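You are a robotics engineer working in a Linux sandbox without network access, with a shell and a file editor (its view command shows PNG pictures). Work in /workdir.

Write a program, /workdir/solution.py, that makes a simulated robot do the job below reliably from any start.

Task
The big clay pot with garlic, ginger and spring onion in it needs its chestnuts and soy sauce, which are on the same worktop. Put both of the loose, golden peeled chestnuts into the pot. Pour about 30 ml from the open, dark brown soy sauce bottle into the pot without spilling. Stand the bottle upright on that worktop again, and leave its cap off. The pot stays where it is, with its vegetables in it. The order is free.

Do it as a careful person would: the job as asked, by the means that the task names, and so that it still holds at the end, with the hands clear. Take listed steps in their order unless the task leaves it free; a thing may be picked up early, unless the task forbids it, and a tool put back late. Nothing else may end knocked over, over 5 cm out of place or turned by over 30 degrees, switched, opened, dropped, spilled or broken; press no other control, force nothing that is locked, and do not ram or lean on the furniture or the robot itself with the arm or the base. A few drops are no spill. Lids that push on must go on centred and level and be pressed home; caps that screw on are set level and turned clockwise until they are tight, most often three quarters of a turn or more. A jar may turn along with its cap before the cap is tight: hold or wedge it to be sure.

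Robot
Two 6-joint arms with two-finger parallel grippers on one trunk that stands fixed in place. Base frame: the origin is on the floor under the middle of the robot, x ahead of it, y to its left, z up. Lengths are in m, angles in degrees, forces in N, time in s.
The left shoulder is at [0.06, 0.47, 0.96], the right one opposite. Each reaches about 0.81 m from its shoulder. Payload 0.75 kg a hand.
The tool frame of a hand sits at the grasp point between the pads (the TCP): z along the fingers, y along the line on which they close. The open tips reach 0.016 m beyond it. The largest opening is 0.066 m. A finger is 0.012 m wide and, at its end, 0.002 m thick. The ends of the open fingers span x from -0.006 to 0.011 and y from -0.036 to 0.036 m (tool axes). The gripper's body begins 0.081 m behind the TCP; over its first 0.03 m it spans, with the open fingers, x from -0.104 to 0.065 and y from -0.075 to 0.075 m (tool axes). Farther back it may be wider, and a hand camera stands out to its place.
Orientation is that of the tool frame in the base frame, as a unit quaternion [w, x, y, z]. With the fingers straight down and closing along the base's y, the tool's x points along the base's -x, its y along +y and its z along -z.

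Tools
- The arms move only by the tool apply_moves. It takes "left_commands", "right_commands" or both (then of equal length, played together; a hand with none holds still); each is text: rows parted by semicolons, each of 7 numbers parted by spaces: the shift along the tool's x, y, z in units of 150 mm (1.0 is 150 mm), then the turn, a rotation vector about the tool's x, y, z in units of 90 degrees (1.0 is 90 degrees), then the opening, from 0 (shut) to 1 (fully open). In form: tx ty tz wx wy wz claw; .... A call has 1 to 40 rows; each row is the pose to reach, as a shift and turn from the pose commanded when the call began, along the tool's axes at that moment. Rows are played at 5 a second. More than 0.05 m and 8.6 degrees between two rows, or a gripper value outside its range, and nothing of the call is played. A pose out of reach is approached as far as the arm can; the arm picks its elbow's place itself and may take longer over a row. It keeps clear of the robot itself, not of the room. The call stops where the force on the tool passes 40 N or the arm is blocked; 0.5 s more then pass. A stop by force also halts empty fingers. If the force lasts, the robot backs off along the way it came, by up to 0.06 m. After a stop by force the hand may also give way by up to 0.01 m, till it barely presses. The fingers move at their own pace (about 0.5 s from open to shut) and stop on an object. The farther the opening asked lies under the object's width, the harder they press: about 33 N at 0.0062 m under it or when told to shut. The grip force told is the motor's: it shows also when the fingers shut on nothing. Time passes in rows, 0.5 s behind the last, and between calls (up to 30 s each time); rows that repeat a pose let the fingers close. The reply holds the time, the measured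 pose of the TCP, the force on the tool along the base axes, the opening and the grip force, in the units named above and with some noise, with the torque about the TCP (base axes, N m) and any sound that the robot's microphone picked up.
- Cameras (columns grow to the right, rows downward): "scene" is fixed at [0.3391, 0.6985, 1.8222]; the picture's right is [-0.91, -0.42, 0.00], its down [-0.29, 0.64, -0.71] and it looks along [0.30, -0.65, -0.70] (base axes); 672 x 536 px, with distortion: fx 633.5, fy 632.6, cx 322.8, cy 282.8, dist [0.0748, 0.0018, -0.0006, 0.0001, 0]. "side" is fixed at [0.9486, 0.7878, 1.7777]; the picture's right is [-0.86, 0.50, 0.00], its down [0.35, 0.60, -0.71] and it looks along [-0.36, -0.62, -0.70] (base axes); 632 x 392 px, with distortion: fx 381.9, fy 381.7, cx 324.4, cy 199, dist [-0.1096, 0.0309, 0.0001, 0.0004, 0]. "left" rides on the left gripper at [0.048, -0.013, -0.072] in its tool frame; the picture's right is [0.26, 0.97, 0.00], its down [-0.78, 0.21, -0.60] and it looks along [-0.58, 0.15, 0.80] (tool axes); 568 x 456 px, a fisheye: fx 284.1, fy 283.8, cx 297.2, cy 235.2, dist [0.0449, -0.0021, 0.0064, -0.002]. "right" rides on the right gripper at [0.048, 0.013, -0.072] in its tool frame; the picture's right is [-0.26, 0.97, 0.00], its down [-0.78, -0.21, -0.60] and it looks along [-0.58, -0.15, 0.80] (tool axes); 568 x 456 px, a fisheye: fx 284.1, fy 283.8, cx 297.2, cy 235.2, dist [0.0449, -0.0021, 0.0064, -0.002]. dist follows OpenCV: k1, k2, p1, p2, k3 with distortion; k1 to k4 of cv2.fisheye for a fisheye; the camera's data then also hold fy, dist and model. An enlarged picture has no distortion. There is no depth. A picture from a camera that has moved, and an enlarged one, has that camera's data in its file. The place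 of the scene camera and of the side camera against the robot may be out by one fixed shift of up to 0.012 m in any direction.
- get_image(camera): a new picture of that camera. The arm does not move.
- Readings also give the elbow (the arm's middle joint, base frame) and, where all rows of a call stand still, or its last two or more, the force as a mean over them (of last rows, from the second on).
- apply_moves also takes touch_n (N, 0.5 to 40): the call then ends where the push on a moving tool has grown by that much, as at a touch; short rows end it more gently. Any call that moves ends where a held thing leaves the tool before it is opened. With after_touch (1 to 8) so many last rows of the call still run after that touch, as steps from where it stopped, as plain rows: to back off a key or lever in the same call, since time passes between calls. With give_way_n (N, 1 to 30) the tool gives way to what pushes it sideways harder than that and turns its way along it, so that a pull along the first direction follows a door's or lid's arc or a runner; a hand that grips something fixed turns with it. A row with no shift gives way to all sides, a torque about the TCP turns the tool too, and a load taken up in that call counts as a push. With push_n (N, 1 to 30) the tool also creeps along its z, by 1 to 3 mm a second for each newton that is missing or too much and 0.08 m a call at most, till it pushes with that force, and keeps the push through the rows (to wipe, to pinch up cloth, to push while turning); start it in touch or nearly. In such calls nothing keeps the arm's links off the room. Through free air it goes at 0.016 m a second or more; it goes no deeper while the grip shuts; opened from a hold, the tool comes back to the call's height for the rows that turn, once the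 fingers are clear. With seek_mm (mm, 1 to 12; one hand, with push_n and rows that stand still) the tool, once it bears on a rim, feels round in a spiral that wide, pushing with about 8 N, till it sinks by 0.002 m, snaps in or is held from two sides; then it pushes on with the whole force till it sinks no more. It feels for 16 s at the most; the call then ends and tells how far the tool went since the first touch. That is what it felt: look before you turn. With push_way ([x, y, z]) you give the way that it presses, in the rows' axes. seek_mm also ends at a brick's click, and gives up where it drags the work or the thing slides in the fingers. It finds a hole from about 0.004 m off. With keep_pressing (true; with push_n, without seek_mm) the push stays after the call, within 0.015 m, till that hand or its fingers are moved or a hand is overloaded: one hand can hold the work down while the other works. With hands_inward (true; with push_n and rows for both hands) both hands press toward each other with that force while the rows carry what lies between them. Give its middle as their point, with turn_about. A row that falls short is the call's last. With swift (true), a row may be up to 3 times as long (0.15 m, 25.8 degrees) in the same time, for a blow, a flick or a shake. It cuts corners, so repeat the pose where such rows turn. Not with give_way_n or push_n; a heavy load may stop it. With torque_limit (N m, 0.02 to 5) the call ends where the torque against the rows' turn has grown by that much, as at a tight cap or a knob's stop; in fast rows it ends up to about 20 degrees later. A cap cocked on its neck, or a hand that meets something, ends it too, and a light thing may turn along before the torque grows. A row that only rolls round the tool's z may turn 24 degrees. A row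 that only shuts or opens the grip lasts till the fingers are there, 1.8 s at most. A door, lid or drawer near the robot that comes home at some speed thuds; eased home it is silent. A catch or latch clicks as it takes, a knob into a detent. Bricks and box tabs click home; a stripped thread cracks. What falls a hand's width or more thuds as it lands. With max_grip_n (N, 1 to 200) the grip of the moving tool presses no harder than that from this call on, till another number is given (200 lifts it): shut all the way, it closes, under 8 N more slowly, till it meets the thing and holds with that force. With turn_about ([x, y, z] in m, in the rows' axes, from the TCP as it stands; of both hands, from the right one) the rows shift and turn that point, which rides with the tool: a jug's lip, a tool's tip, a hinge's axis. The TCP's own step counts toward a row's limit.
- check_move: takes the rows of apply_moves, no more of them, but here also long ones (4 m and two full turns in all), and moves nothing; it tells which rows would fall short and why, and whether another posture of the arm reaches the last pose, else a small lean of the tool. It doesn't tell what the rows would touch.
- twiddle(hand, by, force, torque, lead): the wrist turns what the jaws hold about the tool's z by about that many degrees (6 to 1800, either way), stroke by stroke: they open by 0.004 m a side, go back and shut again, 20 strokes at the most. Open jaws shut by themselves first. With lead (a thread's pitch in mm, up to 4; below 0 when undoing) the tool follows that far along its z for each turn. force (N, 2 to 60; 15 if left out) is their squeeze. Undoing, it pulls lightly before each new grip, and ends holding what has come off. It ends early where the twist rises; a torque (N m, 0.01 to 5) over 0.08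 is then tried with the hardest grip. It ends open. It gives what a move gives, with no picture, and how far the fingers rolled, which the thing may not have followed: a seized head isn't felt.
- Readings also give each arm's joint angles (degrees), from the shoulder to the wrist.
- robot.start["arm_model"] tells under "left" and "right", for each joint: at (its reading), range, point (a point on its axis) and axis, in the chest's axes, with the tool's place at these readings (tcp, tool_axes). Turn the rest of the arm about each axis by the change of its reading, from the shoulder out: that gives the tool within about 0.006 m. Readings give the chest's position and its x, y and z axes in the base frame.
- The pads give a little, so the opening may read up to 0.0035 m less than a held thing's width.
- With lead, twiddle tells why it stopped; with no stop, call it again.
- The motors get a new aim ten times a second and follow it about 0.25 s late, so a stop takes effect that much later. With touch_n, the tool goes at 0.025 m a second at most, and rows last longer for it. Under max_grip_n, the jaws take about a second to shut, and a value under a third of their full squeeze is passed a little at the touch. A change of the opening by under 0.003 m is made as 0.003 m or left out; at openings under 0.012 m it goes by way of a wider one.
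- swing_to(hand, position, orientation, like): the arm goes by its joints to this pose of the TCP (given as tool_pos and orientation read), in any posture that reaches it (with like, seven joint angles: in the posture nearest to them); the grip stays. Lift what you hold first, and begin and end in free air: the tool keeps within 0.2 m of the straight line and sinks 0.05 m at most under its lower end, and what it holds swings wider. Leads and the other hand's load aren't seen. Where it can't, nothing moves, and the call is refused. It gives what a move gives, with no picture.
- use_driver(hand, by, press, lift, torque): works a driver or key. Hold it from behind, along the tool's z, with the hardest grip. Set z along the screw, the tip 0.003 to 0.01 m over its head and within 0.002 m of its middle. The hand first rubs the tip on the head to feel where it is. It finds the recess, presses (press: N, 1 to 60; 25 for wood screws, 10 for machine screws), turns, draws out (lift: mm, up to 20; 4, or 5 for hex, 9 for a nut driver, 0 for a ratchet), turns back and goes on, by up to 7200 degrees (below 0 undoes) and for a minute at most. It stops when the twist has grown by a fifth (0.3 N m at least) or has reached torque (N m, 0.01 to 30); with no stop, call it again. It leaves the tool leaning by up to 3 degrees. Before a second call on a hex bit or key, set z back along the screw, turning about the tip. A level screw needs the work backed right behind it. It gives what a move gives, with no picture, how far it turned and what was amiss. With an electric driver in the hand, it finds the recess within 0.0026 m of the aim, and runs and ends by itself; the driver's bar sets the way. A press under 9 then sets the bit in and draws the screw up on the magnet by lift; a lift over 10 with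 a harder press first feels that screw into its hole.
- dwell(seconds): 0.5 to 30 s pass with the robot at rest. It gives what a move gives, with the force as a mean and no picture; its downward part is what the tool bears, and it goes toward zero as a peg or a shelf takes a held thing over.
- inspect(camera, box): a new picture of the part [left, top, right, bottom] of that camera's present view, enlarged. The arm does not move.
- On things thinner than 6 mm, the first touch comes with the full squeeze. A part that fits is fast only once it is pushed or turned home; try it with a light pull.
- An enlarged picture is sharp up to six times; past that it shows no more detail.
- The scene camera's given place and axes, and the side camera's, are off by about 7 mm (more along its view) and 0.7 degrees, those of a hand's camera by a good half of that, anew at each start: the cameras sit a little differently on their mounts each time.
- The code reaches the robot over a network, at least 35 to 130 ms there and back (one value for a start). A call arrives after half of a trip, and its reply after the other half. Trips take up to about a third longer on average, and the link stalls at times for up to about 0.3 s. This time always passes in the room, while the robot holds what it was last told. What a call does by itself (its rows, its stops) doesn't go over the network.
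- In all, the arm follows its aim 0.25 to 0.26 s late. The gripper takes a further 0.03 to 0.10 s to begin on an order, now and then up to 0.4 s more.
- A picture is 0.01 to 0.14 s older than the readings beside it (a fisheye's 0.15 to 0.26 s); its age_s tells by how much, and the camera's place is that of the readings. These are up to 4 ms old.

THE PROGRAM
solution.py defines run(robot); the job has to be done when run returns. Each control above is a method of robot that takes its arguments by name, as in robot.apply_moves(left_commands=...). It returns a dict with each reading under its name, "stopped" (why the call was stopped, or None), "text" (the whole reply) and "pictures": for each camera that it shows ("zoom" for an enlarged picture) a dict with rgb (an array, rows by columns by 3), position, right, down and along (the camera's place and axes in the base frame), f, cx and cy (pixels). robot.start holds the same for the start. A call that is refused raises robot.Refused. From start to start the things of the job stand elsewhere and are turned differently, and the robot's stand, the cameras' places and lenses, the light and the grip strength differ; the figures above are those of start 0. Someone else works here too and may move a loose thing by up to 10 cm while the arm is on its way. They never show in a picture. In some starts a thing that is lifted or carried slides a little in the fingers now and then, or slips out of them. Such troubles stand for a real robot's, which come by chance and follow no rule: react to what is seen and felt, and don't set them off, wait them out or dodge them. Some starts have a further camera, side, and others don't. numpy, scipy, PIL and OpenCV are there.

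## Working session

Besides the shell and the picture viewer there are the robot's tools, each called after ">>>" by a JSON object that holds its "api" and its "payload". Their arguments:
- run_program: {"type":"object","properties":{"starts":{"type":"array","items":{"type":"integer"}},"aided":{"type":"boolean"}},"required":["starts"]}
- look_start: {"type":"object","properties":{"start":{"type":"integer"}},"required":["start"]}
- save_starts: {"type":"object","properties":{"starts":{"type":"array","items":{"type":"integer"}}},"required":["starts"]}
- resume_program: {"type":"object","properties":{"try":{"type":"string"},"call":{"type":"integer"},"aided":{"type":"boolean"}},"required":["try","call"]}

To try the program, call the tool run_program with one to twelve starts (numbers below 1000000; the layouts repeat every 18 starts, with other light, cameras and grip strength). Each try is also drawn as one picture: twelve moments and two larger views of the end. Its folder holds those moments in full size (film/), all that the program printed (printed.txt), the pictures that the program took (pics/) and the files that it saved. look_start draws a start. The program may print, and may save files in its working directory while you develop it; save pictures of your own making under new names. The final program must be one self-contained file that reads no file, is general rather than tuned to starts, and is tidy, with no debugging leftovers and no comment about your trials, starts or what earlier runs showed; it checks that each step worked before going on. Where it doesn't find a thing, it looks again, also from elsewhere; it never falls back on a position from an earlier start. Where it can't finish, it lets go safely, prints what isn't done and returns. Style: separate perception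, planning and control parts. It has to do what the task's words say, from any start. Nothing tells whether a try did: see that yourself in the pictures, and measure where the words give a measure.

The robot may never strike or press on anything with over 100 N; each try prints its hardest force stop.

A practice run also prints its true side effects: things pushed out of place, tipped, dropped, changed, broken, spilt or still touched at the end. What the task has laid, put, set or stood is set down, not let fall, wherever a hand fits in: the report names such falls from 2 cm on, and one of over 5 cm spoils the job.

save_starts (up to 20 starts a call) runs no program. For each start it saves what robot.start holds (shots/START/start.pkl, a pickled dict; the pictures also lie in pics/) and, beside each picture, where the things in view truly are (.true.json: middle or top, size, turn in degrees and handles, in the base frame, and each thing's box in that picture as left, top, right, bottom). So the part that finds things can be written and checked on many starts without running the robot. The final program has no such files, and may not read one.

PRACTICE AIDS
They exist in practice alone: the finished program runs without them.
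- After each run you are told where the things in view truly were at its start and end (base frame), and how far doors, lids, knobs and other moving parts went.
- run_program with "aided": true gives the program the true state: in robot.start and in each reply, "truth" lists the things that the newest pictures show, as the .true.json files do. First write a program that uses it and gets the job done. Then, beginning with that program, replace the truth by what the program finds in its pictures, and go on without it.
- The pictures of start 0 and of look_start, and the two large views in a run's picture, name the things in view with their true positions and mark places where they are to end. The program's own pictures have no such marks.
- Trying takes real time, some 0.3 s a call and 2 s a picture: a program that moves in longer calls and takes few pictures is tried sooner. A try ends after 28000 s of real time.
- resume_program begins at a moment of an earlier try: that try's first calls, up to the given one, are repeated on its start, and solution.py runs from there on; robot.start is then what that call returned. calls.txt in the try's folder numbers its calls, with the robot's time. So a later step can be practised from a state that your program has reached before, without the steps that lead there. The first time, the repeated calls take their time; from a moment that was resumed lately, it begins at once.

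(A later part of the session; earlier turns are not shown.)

```bash
cd /workdir && ls -la . src dev && cat src/0_geom.py src/1a_cam.py src/1b_fit.py
```

```text
.:
total 48
drwxr-xr-x  8 agent agent  4096 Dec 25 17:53 .
drwxr-xr-x 22 root  root   4096 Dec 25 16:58 ..
drwxr-xr-x  2 agent agent  4096 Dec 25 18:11 dev
drwxr-xr-x  2 agent agent  4096 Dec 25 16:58 pics
drwxr-xr-x 27 agent agent  4096 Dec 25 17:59 runs
drwxr-xr-x 20 agent agent  4096 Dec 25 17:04 shots
-rw-r--r--  1 agent agent 16255 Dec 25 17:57 solution.py
drwxr-xr-x  2 agent agent  4096 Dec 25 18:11 src
drwxr-xr-x  3 agent agent  4096 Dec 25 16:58 start0

dev:
total 44740
drwxr-xr-x 2 agent agent     4096 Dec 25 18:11 .
drwxr-xr-x 8 agent agent     4096 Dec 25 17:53 ..
-rw-r--r-- 1 agent agent     5281 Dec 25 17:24 base.py
-rw-r--r-- 1 agent agent     4800 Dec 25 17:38 bfit.py
-rw-r--r-- 1 agent agent      782 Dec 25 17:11 cat.py
-rw-r--r-- 1 agent agent      722 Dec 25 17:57 dbg.py
-rw-r--r-- 1 agent agent 33013223 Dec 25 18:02 fits.pkl
-rw-r--r-- 1 agent agent  3500743 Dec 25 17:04 m0.png
-rw-r--r-- 1 agent agent  3522345 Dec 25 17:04 m1.png
-rw-r--r-- 1 agent agent  3333406 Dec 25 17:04 m2.png
-rw-r--r-- 1 agent agent      674 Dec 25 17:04 mont.py
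-rw-r--r-- 1 agent agent     1660 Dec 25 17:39 nut.py
-rw-r--r-- 1 agent agent      532 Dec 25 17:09 ov.py
-rw-r--r-- 1 agent agent     1700 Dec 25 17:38 potcal.py
-rw-r--r-- 1 agent agent     1130 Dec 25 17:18 prof.pkl
-rw-r--r-- 1 agent agent     5352 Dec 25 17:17 prof.py
-rw-r--r-- 1 agent agent     1476 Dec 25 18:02 t.py
-rw-r--r-- 1 agent agent      865 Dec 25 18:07 t2.py
-rw-r--r-- 1 agent agent     2431 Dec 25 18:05 t3.py
-rw-r--r-- 1 agent agent      913 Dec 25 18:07 t4.py
-rw-r--r-- 1 agent agent     1735 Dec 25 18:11 t5.py
-rw-r--r-- 1 agent agent      696 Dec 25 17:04 tr.py
-rw-r--r-- 1 agent agent  1840716 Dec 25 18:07 v.png
-rw-r--r-- 1 agent agent   497500 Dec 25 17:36 v2.png
-rw-r--r-- 1 agent agent     4045 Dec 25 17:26 x1.py
-rw-r--r-- 1 agent agent     2684 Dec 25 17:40 x2.py
-rw-r--r-- 1 agent agent     1583 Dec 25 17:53 x3.py

src:
total 56
drwxr-xr-x 2 agent agent 4096 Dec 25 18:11 .
drwxr-xr-x 8 agent agent 4096 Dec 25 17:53 ..
-rw-r--r-- 1 agent agent 3156 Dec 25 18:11 0_geom.py
-rw-r--r-- 1 agent agent 2845 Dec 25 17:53 1a_cam.py
-rw-r--r-- 1 agent agent 6787 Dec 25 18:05 1b_fit.py
-rw-r--r-- 1 agent agent 9714 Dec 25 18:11 1c_find.py
-rw-r--r-- 1 agent agent 3995 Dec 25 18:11 2_kin.py
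-rw-r--r-- 1 agent agent 7946 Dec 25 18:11 3_plan.py
-rw-r--r-- 1 agent agent 4097 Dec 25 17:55 4_ctrl.py
"""Puts the two chestnuts into the clay pot and pours about 30 ml of soy sauce after them.

Lengths are in m, angles in degrees and volumes in ml.  The parts are geometry,
perception (pictures to places), planning (places to poses), control (poses to
moves) and the job, which ties them together and checks every step.
"""
import warnings
from collections import namedtuple

import cv2
import numpy as np
from scipy.optimize import least_squares
from scipy.spatial.transform import Rotation

# ======================================================================================
# Sizes of the things, and geometry
# ======================================================================================

UP = np.array([0.0, 0.0, 1.0])
WORKTOP = 0.91
FULL_OPENING = 0.066

RIM_RADIUS, RIM_HEIGHT = 0.145, 0.095      # where the pot's pale inside meets its dark lip
NUT_HEIGHT = 0.011                         # of a chestnut's middle over what it lies on
BOTTLE_HEIGHT = 0.188
BOTTLE_WALL = np.array([[0.027, 0.005], [0.0269, 0.109], [0.0256, 0.116],
                        [0.0128, 0.1527], [0.0129, 0.186]])          # radius, height
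LABEL_EDGES = (0.0293, 0.0873, 0.0984)
SAUCE_RADIUS = 0.0259


class Trouble(Exception):
    """A step did not work."""


def unit(v):
    return v / np.linalg.norm(v, axis=-1, keepdims=True)


def turn(rotation_vector):
    return Rotation.from_rotvec(rotation_vector).as_matrix()


def turn_between(a, b):
    """The least rotation that takes direction a to direction b."""
    normal = np.cross(a, b)
    size = np.linalg.norm(normal) + 1e-12
    return turn(normal / size * np.arctan2(size, a @ b))


def angle_between(a, b):
    return np.degrees(np.arccos(np.clip(unit(a) @ unit(b), -1, 1)))


def across(axis, toward=(0.8, 0.6, 0.0)):
    """Two directions at right angles to an axis, the first as near to `toward` as may be."""
    first = unit(toward - (axis @ toward) * axis)
    return first, np.cross(axis, first)


def heading(yaw):
    return np.array([np.cos(np.radians(yaw)), np.sin(np.radians(yaw)), 0.0])


def bearing(v):
    return np.degrees(np.arctan2(v[1], v[0]))


def at_height(p, z):
    return np.array([p[0], p[1], z])


def tool_axes(yaw, pitch, roll=0.0):
    """Axes of a tool that points toward `yaw`, `pitch` below level, camera underneath."""
    level = np.array([[0.0, 0.0, 1.0], [0.0, 1.0, 0.0], [-1.0, 0.0, 0.0]])
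    return Rotation.from_euler("ZYX", [yaw, pitch, roll], degrees=True).as_matrix() @ level


class Pose(namedtuple("Pose", "p R")):
    """Place and axes of a tool."""

    def to_base(self, points):
        return self.p + np.asarray(points) @ self.R.T

    def to_tool(self, points):
        return (np.asarray(points) - self.p) @ self.R

    def shifted(self, shift):
        return Pose(self.p + shift, self.R)

    def backed(self, distance):
        return self.shifted(-distance * self.R[:, 2])


def pose_with(point, place, axes):
    """The pose with these axes that brings a point of the tool frame to a place."""
    return Pose(place - axes @ point, axes)


Body = namedtuple("Body", "foot axis")     # a round thing: middle of its foot, and its axis


# ======================================================================================
# Perception
# ======================================================================================

class Camera:
    """A picture with the lens and the place that it was taken from."""

    def __init__(self, picture):
        self.rgb = np.asarray(picture["rgb"])
        self.size = np.array(self.rgb.shape[1::-1])
        self.position = np.array(picture["position"], float)
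        axes = np.stack([picture["right"], picture["down"], picture["along"]], 1)
        self.axes = Rotation.from_matrix(axes).as_matrix()
        self.focal = np.array([picture["f"], picture.get("fy", picture["f"])], float)
        self.centre = np.array([picture["cx"], picture["cy"]], float)
        self.dist = np.array(picture.get("dist", np.zeros(5)), float)
        self.fisheye = picture.get("model") == "fisheye"

    def project(self, points):
        x, y, z = np.moveaxis((np.asarray(points, float) - self.position) @ self.axes, -1, 0)
        if self.fisheye:
            off = np.hypot(x, y) + 1e-12
            angle = np.minimum(np.arctan2(off, z), 1.6)
            scale = angle * np.polyval(np.r_[self.dist[::-1], 1], angle ** 2) / off
            x, y = x * scale, y * scale
        else:
            k1, k2, p1, p2, k3 = self.dist
            x, y = x / np.maximum(z, 1e-3), y / np.maximum(z, 1e-3)
            r2 = np.minimum(x * x + y * y, 2.0)
            scale = 1 + r2 * (k1 + r2 * (k2 + r2 * k3))
            x, y = (x * scale + 2 * p1 * x * y + p2 * (r2 + 2 * x * x),
                    y * scale + 2 * p2 * x * y + p1 * (r2 + 2 * y * y))
        return np.stack([x, y], -1) * self.focal + self.centre

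    def rays(self, pixels):
        lens = np.eye(3)
        lens[[0, 1], [0, 1]], lens[:2, 2] = self.focal, self.centre
        undistort = cv2.fisheye.undistortPoints if self.fisheye else cv2.undistortPoints
        flat = undistort(np.asarray(pixels, float).reshape(-1, 1, 2), lens, self.dist)[:, 0]
        return unit(np.c_[flat, np.ones(len(flat))] @ self.axes.T)

    def shows(self, pixels):
        return ((pixels > 2) & (pixels < self.size - 3)).all(-1)

    def box(self, points):
        pixels = self.project(points)
        low = np.clip(pixels.min(0), 0, self.size - 12)
        high = np.clip(pixels.max(0), low + 12, self.size)
        return [int(v) for v in (*low, *high)]


def sample(image, pixels):
    """The image's values between pixels; zero outside it."""
    flat = np.asarray(pixels, np.float32).reshape(-1, 2)
    sheet = np.pad(flat, ((0, -len(flat) % 1024), (0, 0))).reshape(-1, 1024, 2)
    values = cv2.remap(image, sheet, None, cv2.INTER_LINEAR, borderMode=cv2.BORDER_CONSTANT)
    channels = image.shape[2:]
    return values.reshape((-1,) + channels)[:len(flat)].reshape(pixels.shape[:-1] + channels)


def log_colour(camera, blur):
    return cv2.GaussianBlur(np.log(camera.rgb.astype(np.float32) + 8), (0, 0), blur)


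def gradients(image):
    return [cv2.Sobel(image, -1, dx, 1 - dx, ksize=1) / 2 for dx in (1, 0)]


def orange(camera):
    """From 0 to 1: how much a pixel has the colour of a chestnut or of the pot's inside."""
    colour = log_colour(camera, 0.8)
    warmth = colour[..., 0] - colour[..., 2]
    bright = colour[..., 0] - np.percentile(colour[..., 0], 97)
    return np.clip((warmth - 0.35) / 0.25, 0, 1) * np.clip((bright + 1.5) / 0.5, 0, 1)


class Edges:
    """Measures how well the points of an outline lie on edges that run their way."""

    FAIR = 0.05                            # the slope of log colour that counts as half an edge

    def __init__(self, camera):
        self.camera = camera
        gx, gy = gradients(log_colour(camera, 1.2))
        self.field = np.dstack([(gx * gx).sum(2), (gx * gy).sum(2), (gy * gy).sum(2)])

    def energy(self, pixels, normals):
        xx, xy, yy = np.moveaxis(sample(self.field, pixels), -1, 0)
        nx, ny = np.moveaxis(normals, -1, 0)
        along = xx * nx * nx + 2 * xy * nx * ny + yy * ny * ny
        return np.maximum(along - 4 * (xx + yy - along), 0)

    def lay(self, points, tangents):
        pixels = self.camera.project(points)
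        way = unit(self.camera.project(points + tangents * 1e-4) - pixels + 1e-12)
        return pixels, np.stack([-way[..., 1], way[..., 0]], -1)

    def score(self, points, tangents):
        energy = self.energy(*self.lay(points, tangents))
        return (energy / (energy + self.FAIR ** 2)).mean(-1)

    def offsets(self, pixels, normals, reach):
        """How far along each normal the nearest edge lies, and how sure that is."""
        steps = np.arange(-int(2.5 * reach) - 2, int(2.5 * reach) + 2.5, 0.5)
        energy = self.energy(pixels[:, None] + normals[:, None] * steps[:, None], normals[:, None])
        peak = (energy >= np.roll(energy, 1, 1)) & (energy > np.roll(energy, -1, 1))
        weight = peak * energy / (energy + self.FAIR ** 2) * np.exp(-(steps / reach) ** 2 / 2)
        total = weight.sum(1)
        return (weight * steps).sum(1) / (total + 1e-9), total / (total + 0.3)

    def fit(self, outline, spread, reaches):
        """The parameters, near zero by `spread`, that put outline(parameters) on the edges."""
        x, prior = np.zeros(len(spread)), np.diag(1 / np.array(spread) ** 2)
        for reach in np.repeat(reaches, 2):
            pixels, normals = self.lay(*outline(x))
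            offset, weight = self.offsets(pixels, normals, reach)
            slope = np.stack([((self.camera.project(outline(x + dx)[0]) - pixels) * normals).sum(1)
                              for dx in np.eye(len(x)) * 1e-4], 1) / 1e-4
            weight = weight / (reach ** 2 + offset ** 2)
            x = x + np.linalg.solve(slope.T @ (slope * weight[:, None]) + prior,
                                    slope.T @ (weight * offset) - prior @ x)
        return x, self.score(*outline(x))

    def fit_body(self, shape, body, lean, reaches=(4, 3, 2, 1.5, 1)):
        """Shifts and leans a round body till its outline fits; returns it with its score."""
        sideways = np.array(across(body.axis))

        def moved(x):
            axis = unit(body.axis + x[3:] @ sideways)
            return Body(body.foot + x[:3] + (body.axis - axis) * 0.09, axis)

        x, score = self.fit(lambda x: shape(moved(x), self.camera.position),
                            [0.02, 0.02, 0.02, lean, lean], reaches)
        return moved(x), score


class RimEdges(Edges):
    """Only edges that are orange on their inner side and dark on their outer side."""

    def __init__(self, camera):
        self.camera, self.orange = camera, orange(camera)
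        self.field = np.dstack(gradients(log_colour(camera, 1.2)[..., 0]))

    def energy(self, pixels, normals):
        fall = np.maximum(-(sample(self.field, pixels) * normals).sum(-1), 0)
        inside = np.maximum(*(sample(self.orange, pixels - normals * d) for d in (2, 5)))
        return (fall * inside * (1 - sample(self.orange, pixels + normals * 3))) ** 2


def ring(body, radius, height, angles, eye):
    """Points and tangents of a circle round a body; angle 0 is the side that faces the eye."""
    front, side = across(body.axis, eye - body.foot)
    cos, sin = np.cos(np.radians(angles))[:, None], np.sin(np.radians(angles))[:, None]
    return (body.foot + height * body.axis + radius * (cos * front + sin * side),
            cos * side - sin * front)


def pot_outline(pot, eye):
    return ring(pot, RIM_RADIUS, RIM_HEIGHT, np.arange(0, 360, 3), eye)


def bottle_outline(bottle, eye):
    front, side = across(bottle.axis, eye - bottle.foot)
    distance, height = (eye - bottle.foot) @ front, (eye - bottle.foot) @ bottle.axis
    parts = [ring(bottle, 0.0269, 0.0025, np.linspace(-70, 70, 24), eye),
             ring(bottle, 0.0158, 0.171, np.linspace(-90, 90, 12), eye),
             ring(bottle, 0.0132, BOTTLE_HEIGHT, np.arange(0, 360, 24), eye)]
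    parts += [ring(bottle, 0.0276, z, np.linspace(-50, 50, 10), eye) for z in LABEL_EDGES]
    for low, high, count in zip(BOTTLE_WALL, BOTTLE_WALL[1:], (36, 3, 16, 12)):
        radius, z = np.linspace(low, high, 2 * count + 1)[1::2].T[..., None]
        taper = (high[0] - low[0]) / (high[1] - low[1])
        cos = np.clip((radius + taper * (height - z)) / distance, -1, 1)
        for sign in (-1, 1):
            out = cos * front + sign * np.sqrt(1 - cos ** 2) * side
            parts.append((bottle.foot + radius * out + z * bottle.axis, out * taper + bottle.axis))
    return tuple(np.vstack(part) for part in zip(*parts))


def find_pot(camera, leans=(0,)):
    """The pot's place and score; `leans` are the errors of the camera's pitch to allow for."""
    edges, cell = RimEdges(camera), 0.006
    grid = np.stack(np.meshgrid(np.arange(0.2, 1.3, cell), np.arange(-0.8, 0.8, cell),
                                [WORKTOP + RIM_HEIGHT], indexing="ij"), -1)[:, :, 0]
    beyond = np.hypot(*np.mgrid[-29:30, -29:30]) * cell - RIM_RADIUS
    kernel = (abs(beyond + 0.012) < 0.011) - 1.0 * (abs(beyond - 0.014) < 0.011)
    found = []
    for lean in leans:
        tilt = turn(unit(np.cross(camera.axes[:, 2], UP)) * np.radians(lean))
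        plane = camera.position + (grid - camera.position) @ tilt.T
        votes = cv2.filter2D(sample(edges.orange, camera.project(plane)), -1, kernel)
        centre = plane.reshape(-1, 3)[votes.argmax()]
        guess = Body(centre - tilt[:, 2] * RIM_HEIGHT, tilt[:, 2])
        found.append(edges.fit_body(pot_outline, guess, 0.06 if len(leans) > 1 else 0.005,
                                    (8, 6, 4, 3, 2, 1.5, 1)))
    return max(found, key=lambda item: item[1])
```

```bash
cd /workdir && cat src/1c_find.py
```

```text
def best_bottle(edges, guesses, shifts, keep):
    """Tries a bottle at every guess moved by every shift, and fits the best few."""
    tried = []
    for guess in guesses:
        points, tangents = bottle_outline(guess, edges.camera.position)
        scores = edges.score(points[::2] + shifts[:, None], tangents[::2])
        tried += [(score, guess.foot + shift, guess.axis) for score, shift in zip(scores, shifts)]
    fits, used = [], []
    for _, foot, axis in sorted(tried, key=lambda item: -item[0]):
        if all(np.linalg.norm(foot - other) > 0.012 for other in used):
            used.append(foot)
            fits.append(edges.fit_body(bottle_outline, Body(foot, axis), 0.08, (6, 4, 3, 2, 1.5, 1)))
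        if len(fits) == keep:
            break
    return max(fits, key=lambda item: item[1])


def find_bottle(camera, feet, tile):
    """The bottle that stands within the square tiles round the given feet, with its score."""
    steps = np.arange(-tile / 2, tile / 2, 0.004)
    shifts = np.array([[x, y, 0] for x in steps for y in steps])
    return best_bottle(Edges(camera), [Body(foot, UP) for foot in feet], shifts, 6)


def refind_bottle(camera, bottle, span):
    """The bottle within about `span` of where it is thought to be, with its score."""
    sight = bottle.foot + bottle.axis * 0.09 - camera.position
    ways = np.array([*across(unit(sight), bottle.axis), unit(sight)])
    steps = np.arange(-span, span + 1e-6, max(np.linalg.norm(sight) / 110, span / 14))
    shifts = np.array([[a, b, c] for a in steps for b in steps for c in (-span / 2, 0, span / 2)])
    return best_bottle(Edges(camera), [bottle], shifts @ ways, 4)


def sauce_level(camera, bottle):
    """The sauce's height in a bottle seen steeply from above, by the far edge of its surface."""
    eye, step = camera.position, 0.0002
    heights = np.arange(0.03, 0.0955, step)
    wall = (ring(bottle, SAUCE_RADIUS, 0, np.linspace(115, 245, 53), eye)[0]
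            + heights[:, None, None] * bottle.axis)
    red = log_colour(camera, 0.8)[..., 0]
    above, below = (sum(sample(red, camera.project(wall + bottle.axis * sign * d))
                        for d in (0.0005, 0.001)) / 2 for sign in (1, -1))
    # The label may hide a point whose line of sight leaves the bottle below the label's top.
    sight, outward = unit(eye - wall), wall[0] - bottle.foot - heights[0] * bottle.axis
    rise = sight @ bottle.axis
    chord = -2 * (sight * outward).sum(-1) / (1 - rise ** 2)
    open_to_view = heights[:, None] + chord * rise > LABEL_EDGES[-1] + 0.002
    scores = ((np.tanh((above - below) / 0.7) * open_to_view).sum(1)
              / np.maximum(open_to_view.sum(1), 25))
    if scores.max() < 0.2:
        return None
    first = np.argmax(scores > 0.6 * scores.max())
    return heights[first + scores[first:first + 12].argmax()]


def finger_outline(pose, width):
    """The edges of the two fingertips that a hand's camera sees against the room."""
    edges = (([-0.0023, 0, 0.016], [0.0073, 0, 0.016], 6),
             ([-0.0023, 0, 0.016], [-0.0092, 0, -0.024], 12),
             ([0.0073, 0.0018, 0.016], [0.0171, 0.0145, -0.024], 12))
    points, tangents = [], []
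    for sign in (-1, 1):
        for start, end, count in edges:
            line = (np.linspace(start, end, 2 * count + 1)[1::2] + [0, width / 2, 0]) * [1, sign, 1]
            points.append(line)
            tangents.append(np.tile(unit(line[-1] - line[0]), (count, 1)))
    return pose.to_base(np.vstack(points)), np.vstack(tangents) @ pose.R.T


def mount_error(camera, pose, width):
    """How far a hand's camera sits from its given place (tool axes), with the score."""
    edges, (points, tangents) = Edges(camera), finger_outline(pose, width)
    shifts = np.mgrid[-9:10, -9:10, -10:11:2].reshape(3, -1).T * 0.001
    rough = shifts[edges.score(points - (shifts @ pose.R.T)[:, None], tangents).argmax()]
    fine, score = edges.fit(lambda x: (points - pose.R @ (rough + x), tangents),
                            [0.004] * 3, (3, 2, 1.5))
    return rough + fine, score


Blob = namedtuple("Blob", "ray radii clean")   # radii in radians, the smaller first


def split_touching(mask):
    """Parts a mask of round things that touch, by the largest discs that fit into it."""
    depth = cv2.distanceTransform(mask, cv2.DIST_L2, 5)
    pixels, depths = np.c_[columns, rows], depth[rows, columns]
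    best = depths.argmax()
    beyond = np.linalg.norm(pixels - pixels[best], axis=1) - depths[best]
    second = np.where(beyond > 0.45 * depths[best], depths, 0).argmax()
    waist = sample(depth, np.linspace(pixels[best], pixels[second], 20)).min()
    if depths[second] < 0.55 * depths[best] or waist > 0.9 * depths[second] - 1:
        return [pixels]
    nearer = beyond < np.linalg.norm(pixels - pixels[second], axis=1) - depths[second]
    return [pixels[nearer], pixels[~nearer]]


def golden_blobs(camera):
    """Roundish golden patches; a `clean` one has the colour and the pale surround of a chestnut."""
    colour = log_colour(camera, 0.8)
    warmth, redness = colour[..., 0] - colour[..., 2], colour[..., 0] - colour[..., 1]
    bright = colour[..., 0] - np.percentile(colour[..., 0], 97)
    pale = (bright > -0.7) & (colour[..., 0] < 5.5)
    pale &= warmth <= np.percentile(warmth[pale], 50)
    warmth, redness = warmth - np.median(warmth[pale]), redness - np.median(redness[pale])
    glare = colour[..., 0] > np.log(253)   # where red is cut off, the colours read paler
    mask = np.where(glare, warmth > 0.17, (warmth > 0.31) & (redness > 0.04) & (bright > -1.5))
    mask = cv2.morphologyEx(mask.astype(np.uint8), cv2.MORPH_OPEN, np.ones((3, 3), np.uint8))
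    golden = glare | ((warmth > 0.42) & (redness > 0.1) & (redness < 0.36) & (bright > -1.0))
    bare = (warmth < 0.25) & (redness > -0.12) & (bright > -1.0)
    blobs = []
    for contour in cv2.findContours(mask, cv2.RETR_EXTERNAL, cv2.CHAIN_APPROX_NONE)[0]:
        if len(contour) < 12 or not camera.shows(contour[:, 0]).all():
            continue
        whole = cv2.drawContours(np.zeros_like(mask), [contour], 0, 1, cv2.FILLED)
        surround = (cv2.dilate(whole, np.ones((9, 9), np.uint8))
                    > cv2.dilate(whole, np.ones((5, 5), np.uint8)))
        for part in split_touching(whole):
            hull = cv2.fillConvexPoly(np.zeros_like(mask), cv2.convexHull(part), 1) > 0
            if len(part) < 12 or mask[hull].mean() < 0.8:
                continue
            rays = camera.rays(np.argwhere(hull)[:, ::-1])
            radii = 2 * np.sqrt(np.abs(np.linalg.eigvalsh(np.cov(rays.T))[1:]))
            clean = golden[hull].mean() > 0.5 and bare[surround].mean() > 0.65
            if radii[0] > 0.55 * radii[1]:
                blobs.append(Blob(unit(rays.mean(0)), radii, clean))
    return blobs


def find_nuts(camera, pot):
    """The chestnuts that lie on the worktop that the pot stands on."""
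    nuts = []
    for blob in golden_blobs(camera):
        distance = (pot.foot[2] + NUT_HEIGHT - camera.position[2]) / min(blob.ray[2], -0.1)
        place, sizes = camera.position + distance * blob.ray, 2 * blob.radii * distance
        at_rim = camera.position + blob.ray * (distance - RIM_HEIGHT / max(-blob.ray[2], 0.1))
        if (blob.clean and sizes[0] > 0.018 and 0.024 < sizes[1] < 0.048
                and np.linalg.norm((at_rim - pot.foot)[:2]) > RIM_RADIUS
                and place[0] > pot.foot[0] - 0.17 and np.linalg.norm(place - pot.foot) < 0.55):
            nuts.append(place)
    return nuts


def locate_nut(sightings, guess, doubt, radius, radius_doubt):
    """Middle, radius and misfit of a chestnut from (eye, blob) pairs; the last ray counts most."""
    def misfit(x):
        errors = [(x[:3] - guess) / doubt, [(x[3] - radius) / radius_doubt]]
        for age, (eye, blob) in enumerate(reversed(sightings)):
            sight = x[:3] - eye
            errors.append((unit(sight) - blob.ray) / (0.012 if age else 0.002))
            errors.append([(blob.radii[1] * np.linalg.norm(sight) / x[3] - 1) / 0.025])
        return np.concatenate(errors)

    best = least_squares(misfit, np.r_[guess, radius], x_scale=0.01)
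    return best.x[:3], best.x[3], np.abs(best.fun[4:]).max()


class StreamWatch:
    """Sees sauce fall, as dark patches before the pot's far wall in a camera at rest."""

    def __init__(self, camera, pot, spot):
        rows, columns = np.indices(camera.rgb.shape[:2])
        rays = camera.rays(np.c_[columns.ravel(), rows.ravel()]).reshape(*rows.shape, 3)
        toward = at_height(spot - camera.position, 0)
        passing = camera.position + rays * (toward @ toward / (rays @ toward))[..., None]
        rim = camera.project(pot_outline(pot, camera.position)[0]).astype(np.int32)
        inside = cv2.fillConvexPoly(np.zeros(rows.shape, np.uint8), cv2.convexHull(rim), 1)
        self.window = ((inside > 0) & (passing[..., 2] < pot.foot[2] + RIM_HEIGHT + 0.035)
                       & (np.linalg.norm((passing - spot)[..., :2], axis=-1) < 0.065)
                       & (orange(camera) > 0.5))
        self.window = cv2.erode(self.window.astype(np.uint8), np.ones((7, 7), np.uint8)) > 0
        self.pixel_area = (1000 * np.linalg.norm(toward) / camera.focal[0]) ** 2
        self.past = [log_colour(camera, 1.0)[..., 0]]

    def dark_area(self, camera):
        """Square millimetres of the window that have gone dark since the last few pictures."""
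        red = log_colour(camera, 1.0)[..., 0]
        change = red - np.median(self.past, 0)
        self.past = self.past[-2:] + [red]
        darker = change - np.median(change[self.window]) < -0.3
        return (darker & self.window).sum() * self.pixel_area
```

```bash
cd /workdir && cat src/2_kin.py src/3_plan.py src/4_ctrl.py
```

```text
# ======================================================================================
# Planning
# ======================================================================================

class Kinematics:
    """An arm as base turn, shoulder, elbow and a three-axis wrist (radians)."""

    UPPER, OFFSET, FORE, HAND = 0.3, 0.06, 0.3, 0.2
    STRETCH = 0.604                        # farthest that the wrist is sent from the shoulder
    FAR, EASY = 0.597, 0.58                # the same, with a little and with ample room for sag

    def __init__(self, start, side):
        self.side = side
        self.inward = 1 if side == "right" else -1     # the way to turn toward the other arm
        self.shoulder = (np.array(start["chest position"])
                         + np.array(start["arm_model"][side]["point"][1]) @ start["chest axes"])

    def azimuth(self, p):
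        return bearing(p - self.shoulder)

    def extension(self, pose):
        return np.linalg.norm(pose.backed(self.HAND).p - self.shoulder)

    def in_plane(self, p, pitch, roll=0.0):
        """A pose whose tool points straight away from the shoulder."""
        return Pose(np.asarray(p, float), tool_axes(self.azimuth(p), pitch, roll))

    def steepest(self, p, most=70, limit=EASY):
        """The in-plane pose at p with the greatest pitch that the arm reaches."""
        for pitch in range(most, 0, -1):
            if self.extension(self.in_plane(p, pitch)) < limit:
                break
        return self.in_plane(p, pitch)

    def joints(self, pose, near):
        """Joints for a pose (drawn in if it is out of reach), in the posture nearest `near`."""
        wrist = pose.backed(self.HAND).p - self.shoulder
        upper, fore = np.hypot(self.OFFSET, self.UPPER), self.FORE
        span = min(np.linalg.norm(wrist), self.STRETCH)
        bend = np.arccos((span ** 2 - upper ** 2 - fore ** 2) / (2 * upper * fore))
        lean = (np.arctan2(np.hypot(*wrist[:2]), wrist[2])
                - np.arctan2(fore * np.sin(bend), upper + fore * np.cos(bend)))
        base, crook = np.arctan2(wrist[1], wrist[0]), np.arctan2(self.OFFSET, self.UPPER)
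        forearm = Rotation.from_euler("ZY", [base, lean + bend])
        with warnings.catch_warnings():
            warnings.simplefilter("ignore")
            a, b, c = (forearm.inv() * Rotation.from_matrix(pose.R)).as_euler("ZYZ")
        wrists = [np.array([a, b, c]),
                  np.array([a - np.copysign(np.pi, a), -b, c - np.copysign(np.pi, c)])]
        nearest = min(wrists, key=lambda w: np.abs(w - near[3:]).sum())
        return np.r_[base, lean - crook, bend + crook, nearest]

    def pose(self, q):
        upper = Rotation.from_euler("ZY", q[:2])
        fore = Rotation.from_euler("ZY", [q[0], q[1] + q[2]])
        axes = (fore * Rotation.from_euler("ZYZ", q[3:])).as_matrix()
        return Pose(self.shoulder + upper.apply([self.OFFSET, 0, self.UPPER])
                    + fore.apply([0, 0, self.FORE]) + axes[:, 2] * self.HAND, axes)

    def path(self, q, goals, step, swing):
        """Joint rows through the goals: at most `step` and `swing` a row, eased at both ends."""
        knots, rows = [q], [0.0]
        for goal in goals:
            knots.append(self.joints(goal, knots[-1]))
            fine = [self.pose(k) for k in np.linspace(knots[-2], knots[-1], 7)]
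            need = max(max(np.linalg.norm(b.p - a.p) / step,
                           Rotation.from_matrix(a.R.T @ b.R).magnitude() / np.radians(swing))
                       for a, b in zip(fine, fine[1:])) * 6
            joint_need = np.abs(knots[-1] - knots[-2]).max() / np.radians(10)
            rows.append(rows[-1] + max(need, joint_need, 1e-6))
        speeds = np.ones(int(np.ceil(rows[-1])) + (2 if rows[-1] > 1 else 0))
        if len(speeds) > 2:
            speeds[[0, -1]] = 0.4
        marks = np.cumsum(speeds) / speeds.sum() * rows[-1]
        return np.array([np.interp(marks, rows, column) for column in np.array(knots).T]).T


PAD = 0.0025                               # tool x of the pads' middle
NUT_IN_HAND = np.array([PAD, 0.0, 0.010])
GRIP_HEIGHT = 0.078                        # where the bottle is held, over its foot
POT_SECTION = [(0, 9), (75, 9), (87, 15), (110, 35), (125, 60), (135, 85), (145, 98), (156, 98),
               (155, 85), (142, 45), (115, 10), (95, 0), (0, 0)]     # radius, height in mm
HANDLE_SECTION = [(150, 80), (178, 84), (178, 110), (150, 105)]


def distance_map(*sections):
    """Signed distance from a round thing, by height (rows) and radius (columns) in mm."""
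    solid = np.zeros((500, 800), np.uint8)
    for section in sections:
        cv2.fillPoly(solid, [np.array(section, np.int32)], 1)
    return (cv2.distanceTransform(1 - solid, cv2.DIST_L2, 5)
            - cv2.distanceTransform(solid, cv2.DIST_L2, 5)) / 1000


BOWL, BOWL_WITH_HANDLES = distance_map(POT_SECTION), distance_map(POT_SECTION, HANDLE_SECTION)


def gap_to_pot(points, pot, shape=BOWL_WITH_HANDLES):
    offset = (points - pot.foot) * 1000
    return shape[np.clip(offset[:, 2], 0, 499).astype(int),
                 np.clip(np.hypot(offset[:, 0], offset[:, 1]), 0, 799).astype(int)].min()


def finger_points(opening):
    """Points on the outside of the fingers (tool frame)."""
    sections = ((0.016, -0.003, 0.008, 0.002), (0.0, -0.006, 0.012, 0.007),
                (-0.024, -0.01, 0.018, 0.015), (-0.055, -0.02, 0.03, 0.024))
    return np.array([[x, sign * (opening / 2 + thick), z] for z, low, high, thick in sections
                     for x in (low, high) for sign in (-1, 1)])


def palm_points(side):
    """Points on the outside of a gripper's rail, camera, bracket and wrist (tool frame)."""
    lens = 0.013 if side == "right" else -0.013
    boxes = (((-0.02, 0.025), (-0.075, -0.04, 0, 0.04, 0.075), (-0.078, -0.1)),
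             ((0.045, 0.066), (lens - 0.016, lens + 0.016), (-0.07, -0.097)),
             ((-0.06, -0.11), (-0.03, 0.03), (-0.085, -0.13)),
             ((-0.033, 0, 0.033), (-0.033, 0, 0.033), (-0.12, -0.14, -0.16, -0.18, -0.2)))
    return np.array([[x, y, z] for xs, ys, zs in boxes for x in xs for y in ys for z in zs])


def hand_points(side, opening):
    return np.vstack([finger_points(opening), palm_points(side)])


def survey_pose(kin, inward):
    """High over an arm's own side of the worktop, `inward` degrees toward the other arm."""
    return kin.in_plane(kin.shoulder + heading(kin.inward * inward) * 0.4 + UP * 0.31, 60)


def plan_nut_grasp(kin, nut, opening, others, pot):
    """Tool axes that take a chestnut from above, clear of the pot and the other one."""
    best, best_merit = None, -np.inf
    for swivel in range(-75, 76, 15):
        for pitch in range(70, 34, -5):
            axes = tool_axes(kin.azimuth(nut) + swivel, pitch)
            way = [pose_with(NUT_IN_HAND, nut, axes).backed(d) for d in (0, 0.03, 0.06, 0.1)]
            if max(kin.extension(pose) for pose in way) > kin.EASY + 0.008:
                continue
            points = np.vstack([pose.to_base(hand_points(kin.side, opening)) for pose in way])
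            gap = min([gap_to_pot(points, pot) - 0.008]
                      + [np.linalg.norm(points - other, axis=1).min() - 0.019 for other in others])
            merit = min(gap, 0.014) + 0.0002 * pitch - 0.00004 * abs(swivel)
            if gap > 0 and merit > best_merit:
                best, best_merit = axes, merit
    return best


def plan_pot_view(kin, pot):
    place = pot.foot - heading(kin.azimuth(pot.foot)) * 0.19 + UP * 0.24
    return kin.steepest(place, 60)


def plan_nut_release(kin, pot, taken):
    """The pose that sets a chestnut on the pot's floor, away from `taken`, and its clearance."""
    ahead = heading(kin.azimuth(pot.foot))
    best, best_merit = None, -np.inf
    for along in np.arange(-0.04, 0.021, 0.01):
        for aside in (-0.026, 0.026):
            spot = ahead * along + np.cross(UP, ahead) * aside
            if any(np.linalg.norm(spot - other) < 0.044 for other in taken):
                continue
            for height in np.arange(0.033, 0.06, 0.004):
                place = pot.foot + spot + UP * height
                axes = kin.steepest(place - ahead * 0.007 + UP * 0.007, 65, kin.FAR).R
                pose = pose_with(NUT_IN_HAND, place, axes)
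                gap = gap_to_pot(pose.to_base(palm_points(kin.side)), pot, BOWL)
                merit = 2 * min(gap, 0.009) + 0.2 * gap - height
                if merit > best_merit:
                    best, best_merit = (pose, spot, gap), merit
    return best


def plan_hand_over(giver, taker, pot):
    """Poses in which two hands meet crosswise over the pot, tips toward each other."""
    place = np.array([pot.foot[0] - 0.085, pot.foot[1] / 2, pot.foot[2] + 0.3])
    pairs = [(pose_with(NUT_IN_HAND, place, tool_axes(giver.inward * yaw, 5, giver.inward * 90)),
              pose_with(NUT_IN_HAND, place, tool_axes(taker.inward * (144 - yaw), 5)))
             for yaw in range(64, 81, 2)]
    return min(pairs, key=lambda pair: max(giver.extension(pair[0]), taker.extension(pair[1])))


def bottle_pose(kin, bottle, swivel, pitch, back=-0.005, height=GRIP_HEIGHT):
    """A pose that faces a standing bottle, `back` before its axis and `height` over its foot."""
    yaw = kin.azimuth(bottle.foot) + swivel
    return pose_with([PAD, 0, 0], bottle.foot + UP * height - heading(yaw) * back,
                     tool_axes(yaw, pitch))


def plan_bottle_grasp(kin, bottle, pot):
    """Swivel and pitch of a grasp from the side that keeps the hand clear of the pot."""
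    best, best_merit = None, -np.inf
    for swivel in (0, 15, 25, 35, 45):
        for pitch in (15, 22, 30):
            way = [bottle_pose(kin, bottle, kin.inward * swivel, pitch, back)
                   for back in np.arange(-0.005, 0.09, 0.015)]
            gap = gap_to_pot(np.vstack([pose.to_base(hand_points(kin.side, FULL_OPENING))
                                        for pose in way]), pot)
            merit = min(gap, 0.008) - 0.00015 * (swivel + 2 * pitch) - 0.003 * bool(swivel)
            if kin.extension(way[0]) < kin.FAR and gap > -0.002 and merit > best_merit:
                best, best_merit = (kin.inward * swivel, pitch), merit
    return best


def plan_level_view(kin, bottle):
    return kin.steepest(bottle.foot - heading(kin.azimuth(bottle.foot)) * 0.075 + UP * 0.24, 68)


def tilt_of(pose, held):
    return angle_between(pose.R @ held.axis, UP)


def plan_pour(kin, held, pot, tilt, height):
    """The pose that tilts the held bottle over the pot by a roll, with the hand at `height`."""
    azimuth = kin.azimuth(pot.foot)
    rolled = [Pose(None, tool_axes(azimuth - kin.inward * 30, 18, -kin.inward * roll))
              for roll in np.arange(0, 125, 0.5)]
    level, wanted = (min(rolled, key=lambda pose: abs(tilt_of(pose, held) - angle))
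                     for angle in (85, tilt))
    mouth = level.R @ (held.foot + held.axis * BOTTLE_HEIGHT)
    spot = pot.foot - heading(azimuth) * 0.035 - at_height(level.R @ held.axis, 0) * 0.02
    return Pose(at_height(spot - mouth, pot.foot[2] + height), wanted.R)


def plan_stream_view(kin, pot):
    return kin.in_plane(pot.foot - heading(kin.azimuth(pot.foot)) * 0.28 + UP * 0.215, 40)


def volume_kept(tilt):
    """How much sauce a bottle keeps when it stays at this tilt."""
    step, lean = 0.001, np.radians(min(tilt, 89.9))
    heights = np.arange(0.0015, BOTTLE_HEIGHT, step)
    radii = np.interp(heights, BOTTLE_WALL[:, 1], BOTTLE_WALL[:, 0]) - 0.0011
    depth = (BOTTLE_HEIGHT - heights) / np.tan(lean) - radii[-1]
    wet = np.arccos(np.clip(-depth / radii, -1, 1))
    return 1e6 * step * (radii ** 2 * (wet - np.sin(wet) * np.cos(wet))).sum()


def tilt_keeping(volume):
    tilts = np.arange(89.9, 55, -0.5)
    return np.interp(volume, [volume_kept(tilt) for tilt in tilts], tilts)


def volume_at(level):
    return 1e6 * np.pi * SAUCE_RADIUS ** 2 * (level - 0.001)


# ======================================================================================
# Control
# ======================================================================================

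class Arm:
    """One arm: keeps the pose it was told (`aim`) and the pose it reads (`pose`)."""

    def __init__(self, robot, side):
        self.robot, self.side = robot, side
        self.kin = Kinematics(robot.start, side)
        self.mount_error = np.zeros(3)
        self.read(robot.start)
        self.home = self.pose
        self.adopt_reading()
        self.opening = min(self.width, FULL_OPENING)

    def read(self, reply):
        w, x, y, z = reply[self.side + "_orientation"]
        self.pose = Pose(np.array(reply[self.side + "_tool_pos"]),
                         Rotation.from_quat([x, y, z, w]).as_matrix())
        self.width = reply[self.side + "_grip_width"]
        mirror = 1 if self.side == "right" else -1
        angles = np.radians(reply[self.side + "_joint angles"])
        self.q_read = angles[[0, 1, 3, 4, 5, 6]] * [mirror, 1, 1, mirror, 1, mirror]
        self.reply = reply
        return reply

    def adopt_reading(self):
        self.aim, self.q = self.pose, self.kin.joints(self.pose, self.q_read)

    def play(self, joint_rows, **options):
        """Sends joint rows as tool rows; a call that stops short raises Trouble."""
        for first in range(0, len(joint_rows), 40):
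            batch = joint_rows[first:first + 40]
            poses = [self.kin.pose(q) for q in batch]
            rows = [np.r_[self.aim.to_tool(pose.p) / 0.15,
                          Rotation.from_matrix(self.aim.R.T @ pose.R).as_rotvec() / (np.pi / 2),
                          self.opening / FULL_OPENING] for pose in poses]
            text = ";".join(" ".join("%.5f" % v for v in row) for row in rows)
            reply = self.read(self.robot.apply_moves(**{self.side + "_commands": text}, **options))
            if reply["stopped"]:
                self.adopt_reading()
                raise Trouble(reply["stopped"])
            self.aim, self.q = poses[-1], batch[-1]

    def move(self, *goals, step=0.035, swing=7.0):
        self.play(self.kin.path(self.q, goals, step, swing))

    def correction(self, goal, gain=1.0):
        """The aim that makes up for the difference between the reading and a goal."""
        p = self.aim.p + gain * (goal.p - self.pose.p)
        axes = turn(Rotation.from_matrix(goal.R @ self.pose.R.T).as_rotvec()) @ self.aim.R
        if abs(bearing(goal.R[:, 2]) - self.kin.azimuth(goal.p)) < 0.5:
            # A straight wrist would whirl round to follow a small turn out of the arm's plane.
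            axes = turn(UP * np.radians(self.kin.azimuth(p) - bearing(axes[:, 2]))) @ axes
        return Pose(p, axes)

    def settle(self, goal, within=0.002, tries=4, step=0.015):
        """Steps toward a goal till the soft joints have really got there; returns the miss."""
        gain, miss = 1.0, np.linalg.norm(goal.p - self.pose.p)
        for _ in range(tries):
            self.move(self.correction(goal, gain), step=step, swing=4.0)
            before, miss = miss, np.linalg.norm(goal.p - self.pose.p)
            if miss < within:
                break
            gain = 1.8 if 0.6 * before < miss < 0.008 else 1.0
        return miss

    def set_jaws(self, opening, force=None):
        self.opening = float(np.clip(opening, 0, FULL_OPENING))
        self.play([self.q], **({"max_grip_n": force} if force else {}))

    def wait(self, seconds):
        self.read(self.robot.dwell(seconds=seconds))

    def view(self, reply, name):
        self.reply = reply
        camera = Camera(reply["pictures"][name])
        camera.position = camera.position + self.pose.R @ self.mount_error
        return camera

    def look(self):
        return self.view(self.robot.get_image(camera=self.side), self.side)

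    def enlarge(self, camera, points):
        """An enlarged picture of the part of this hand's view that holds the points."""
        return self.view(self.robot.inspect(camera=self.side, box=camera.box(points)), "zoom")
```

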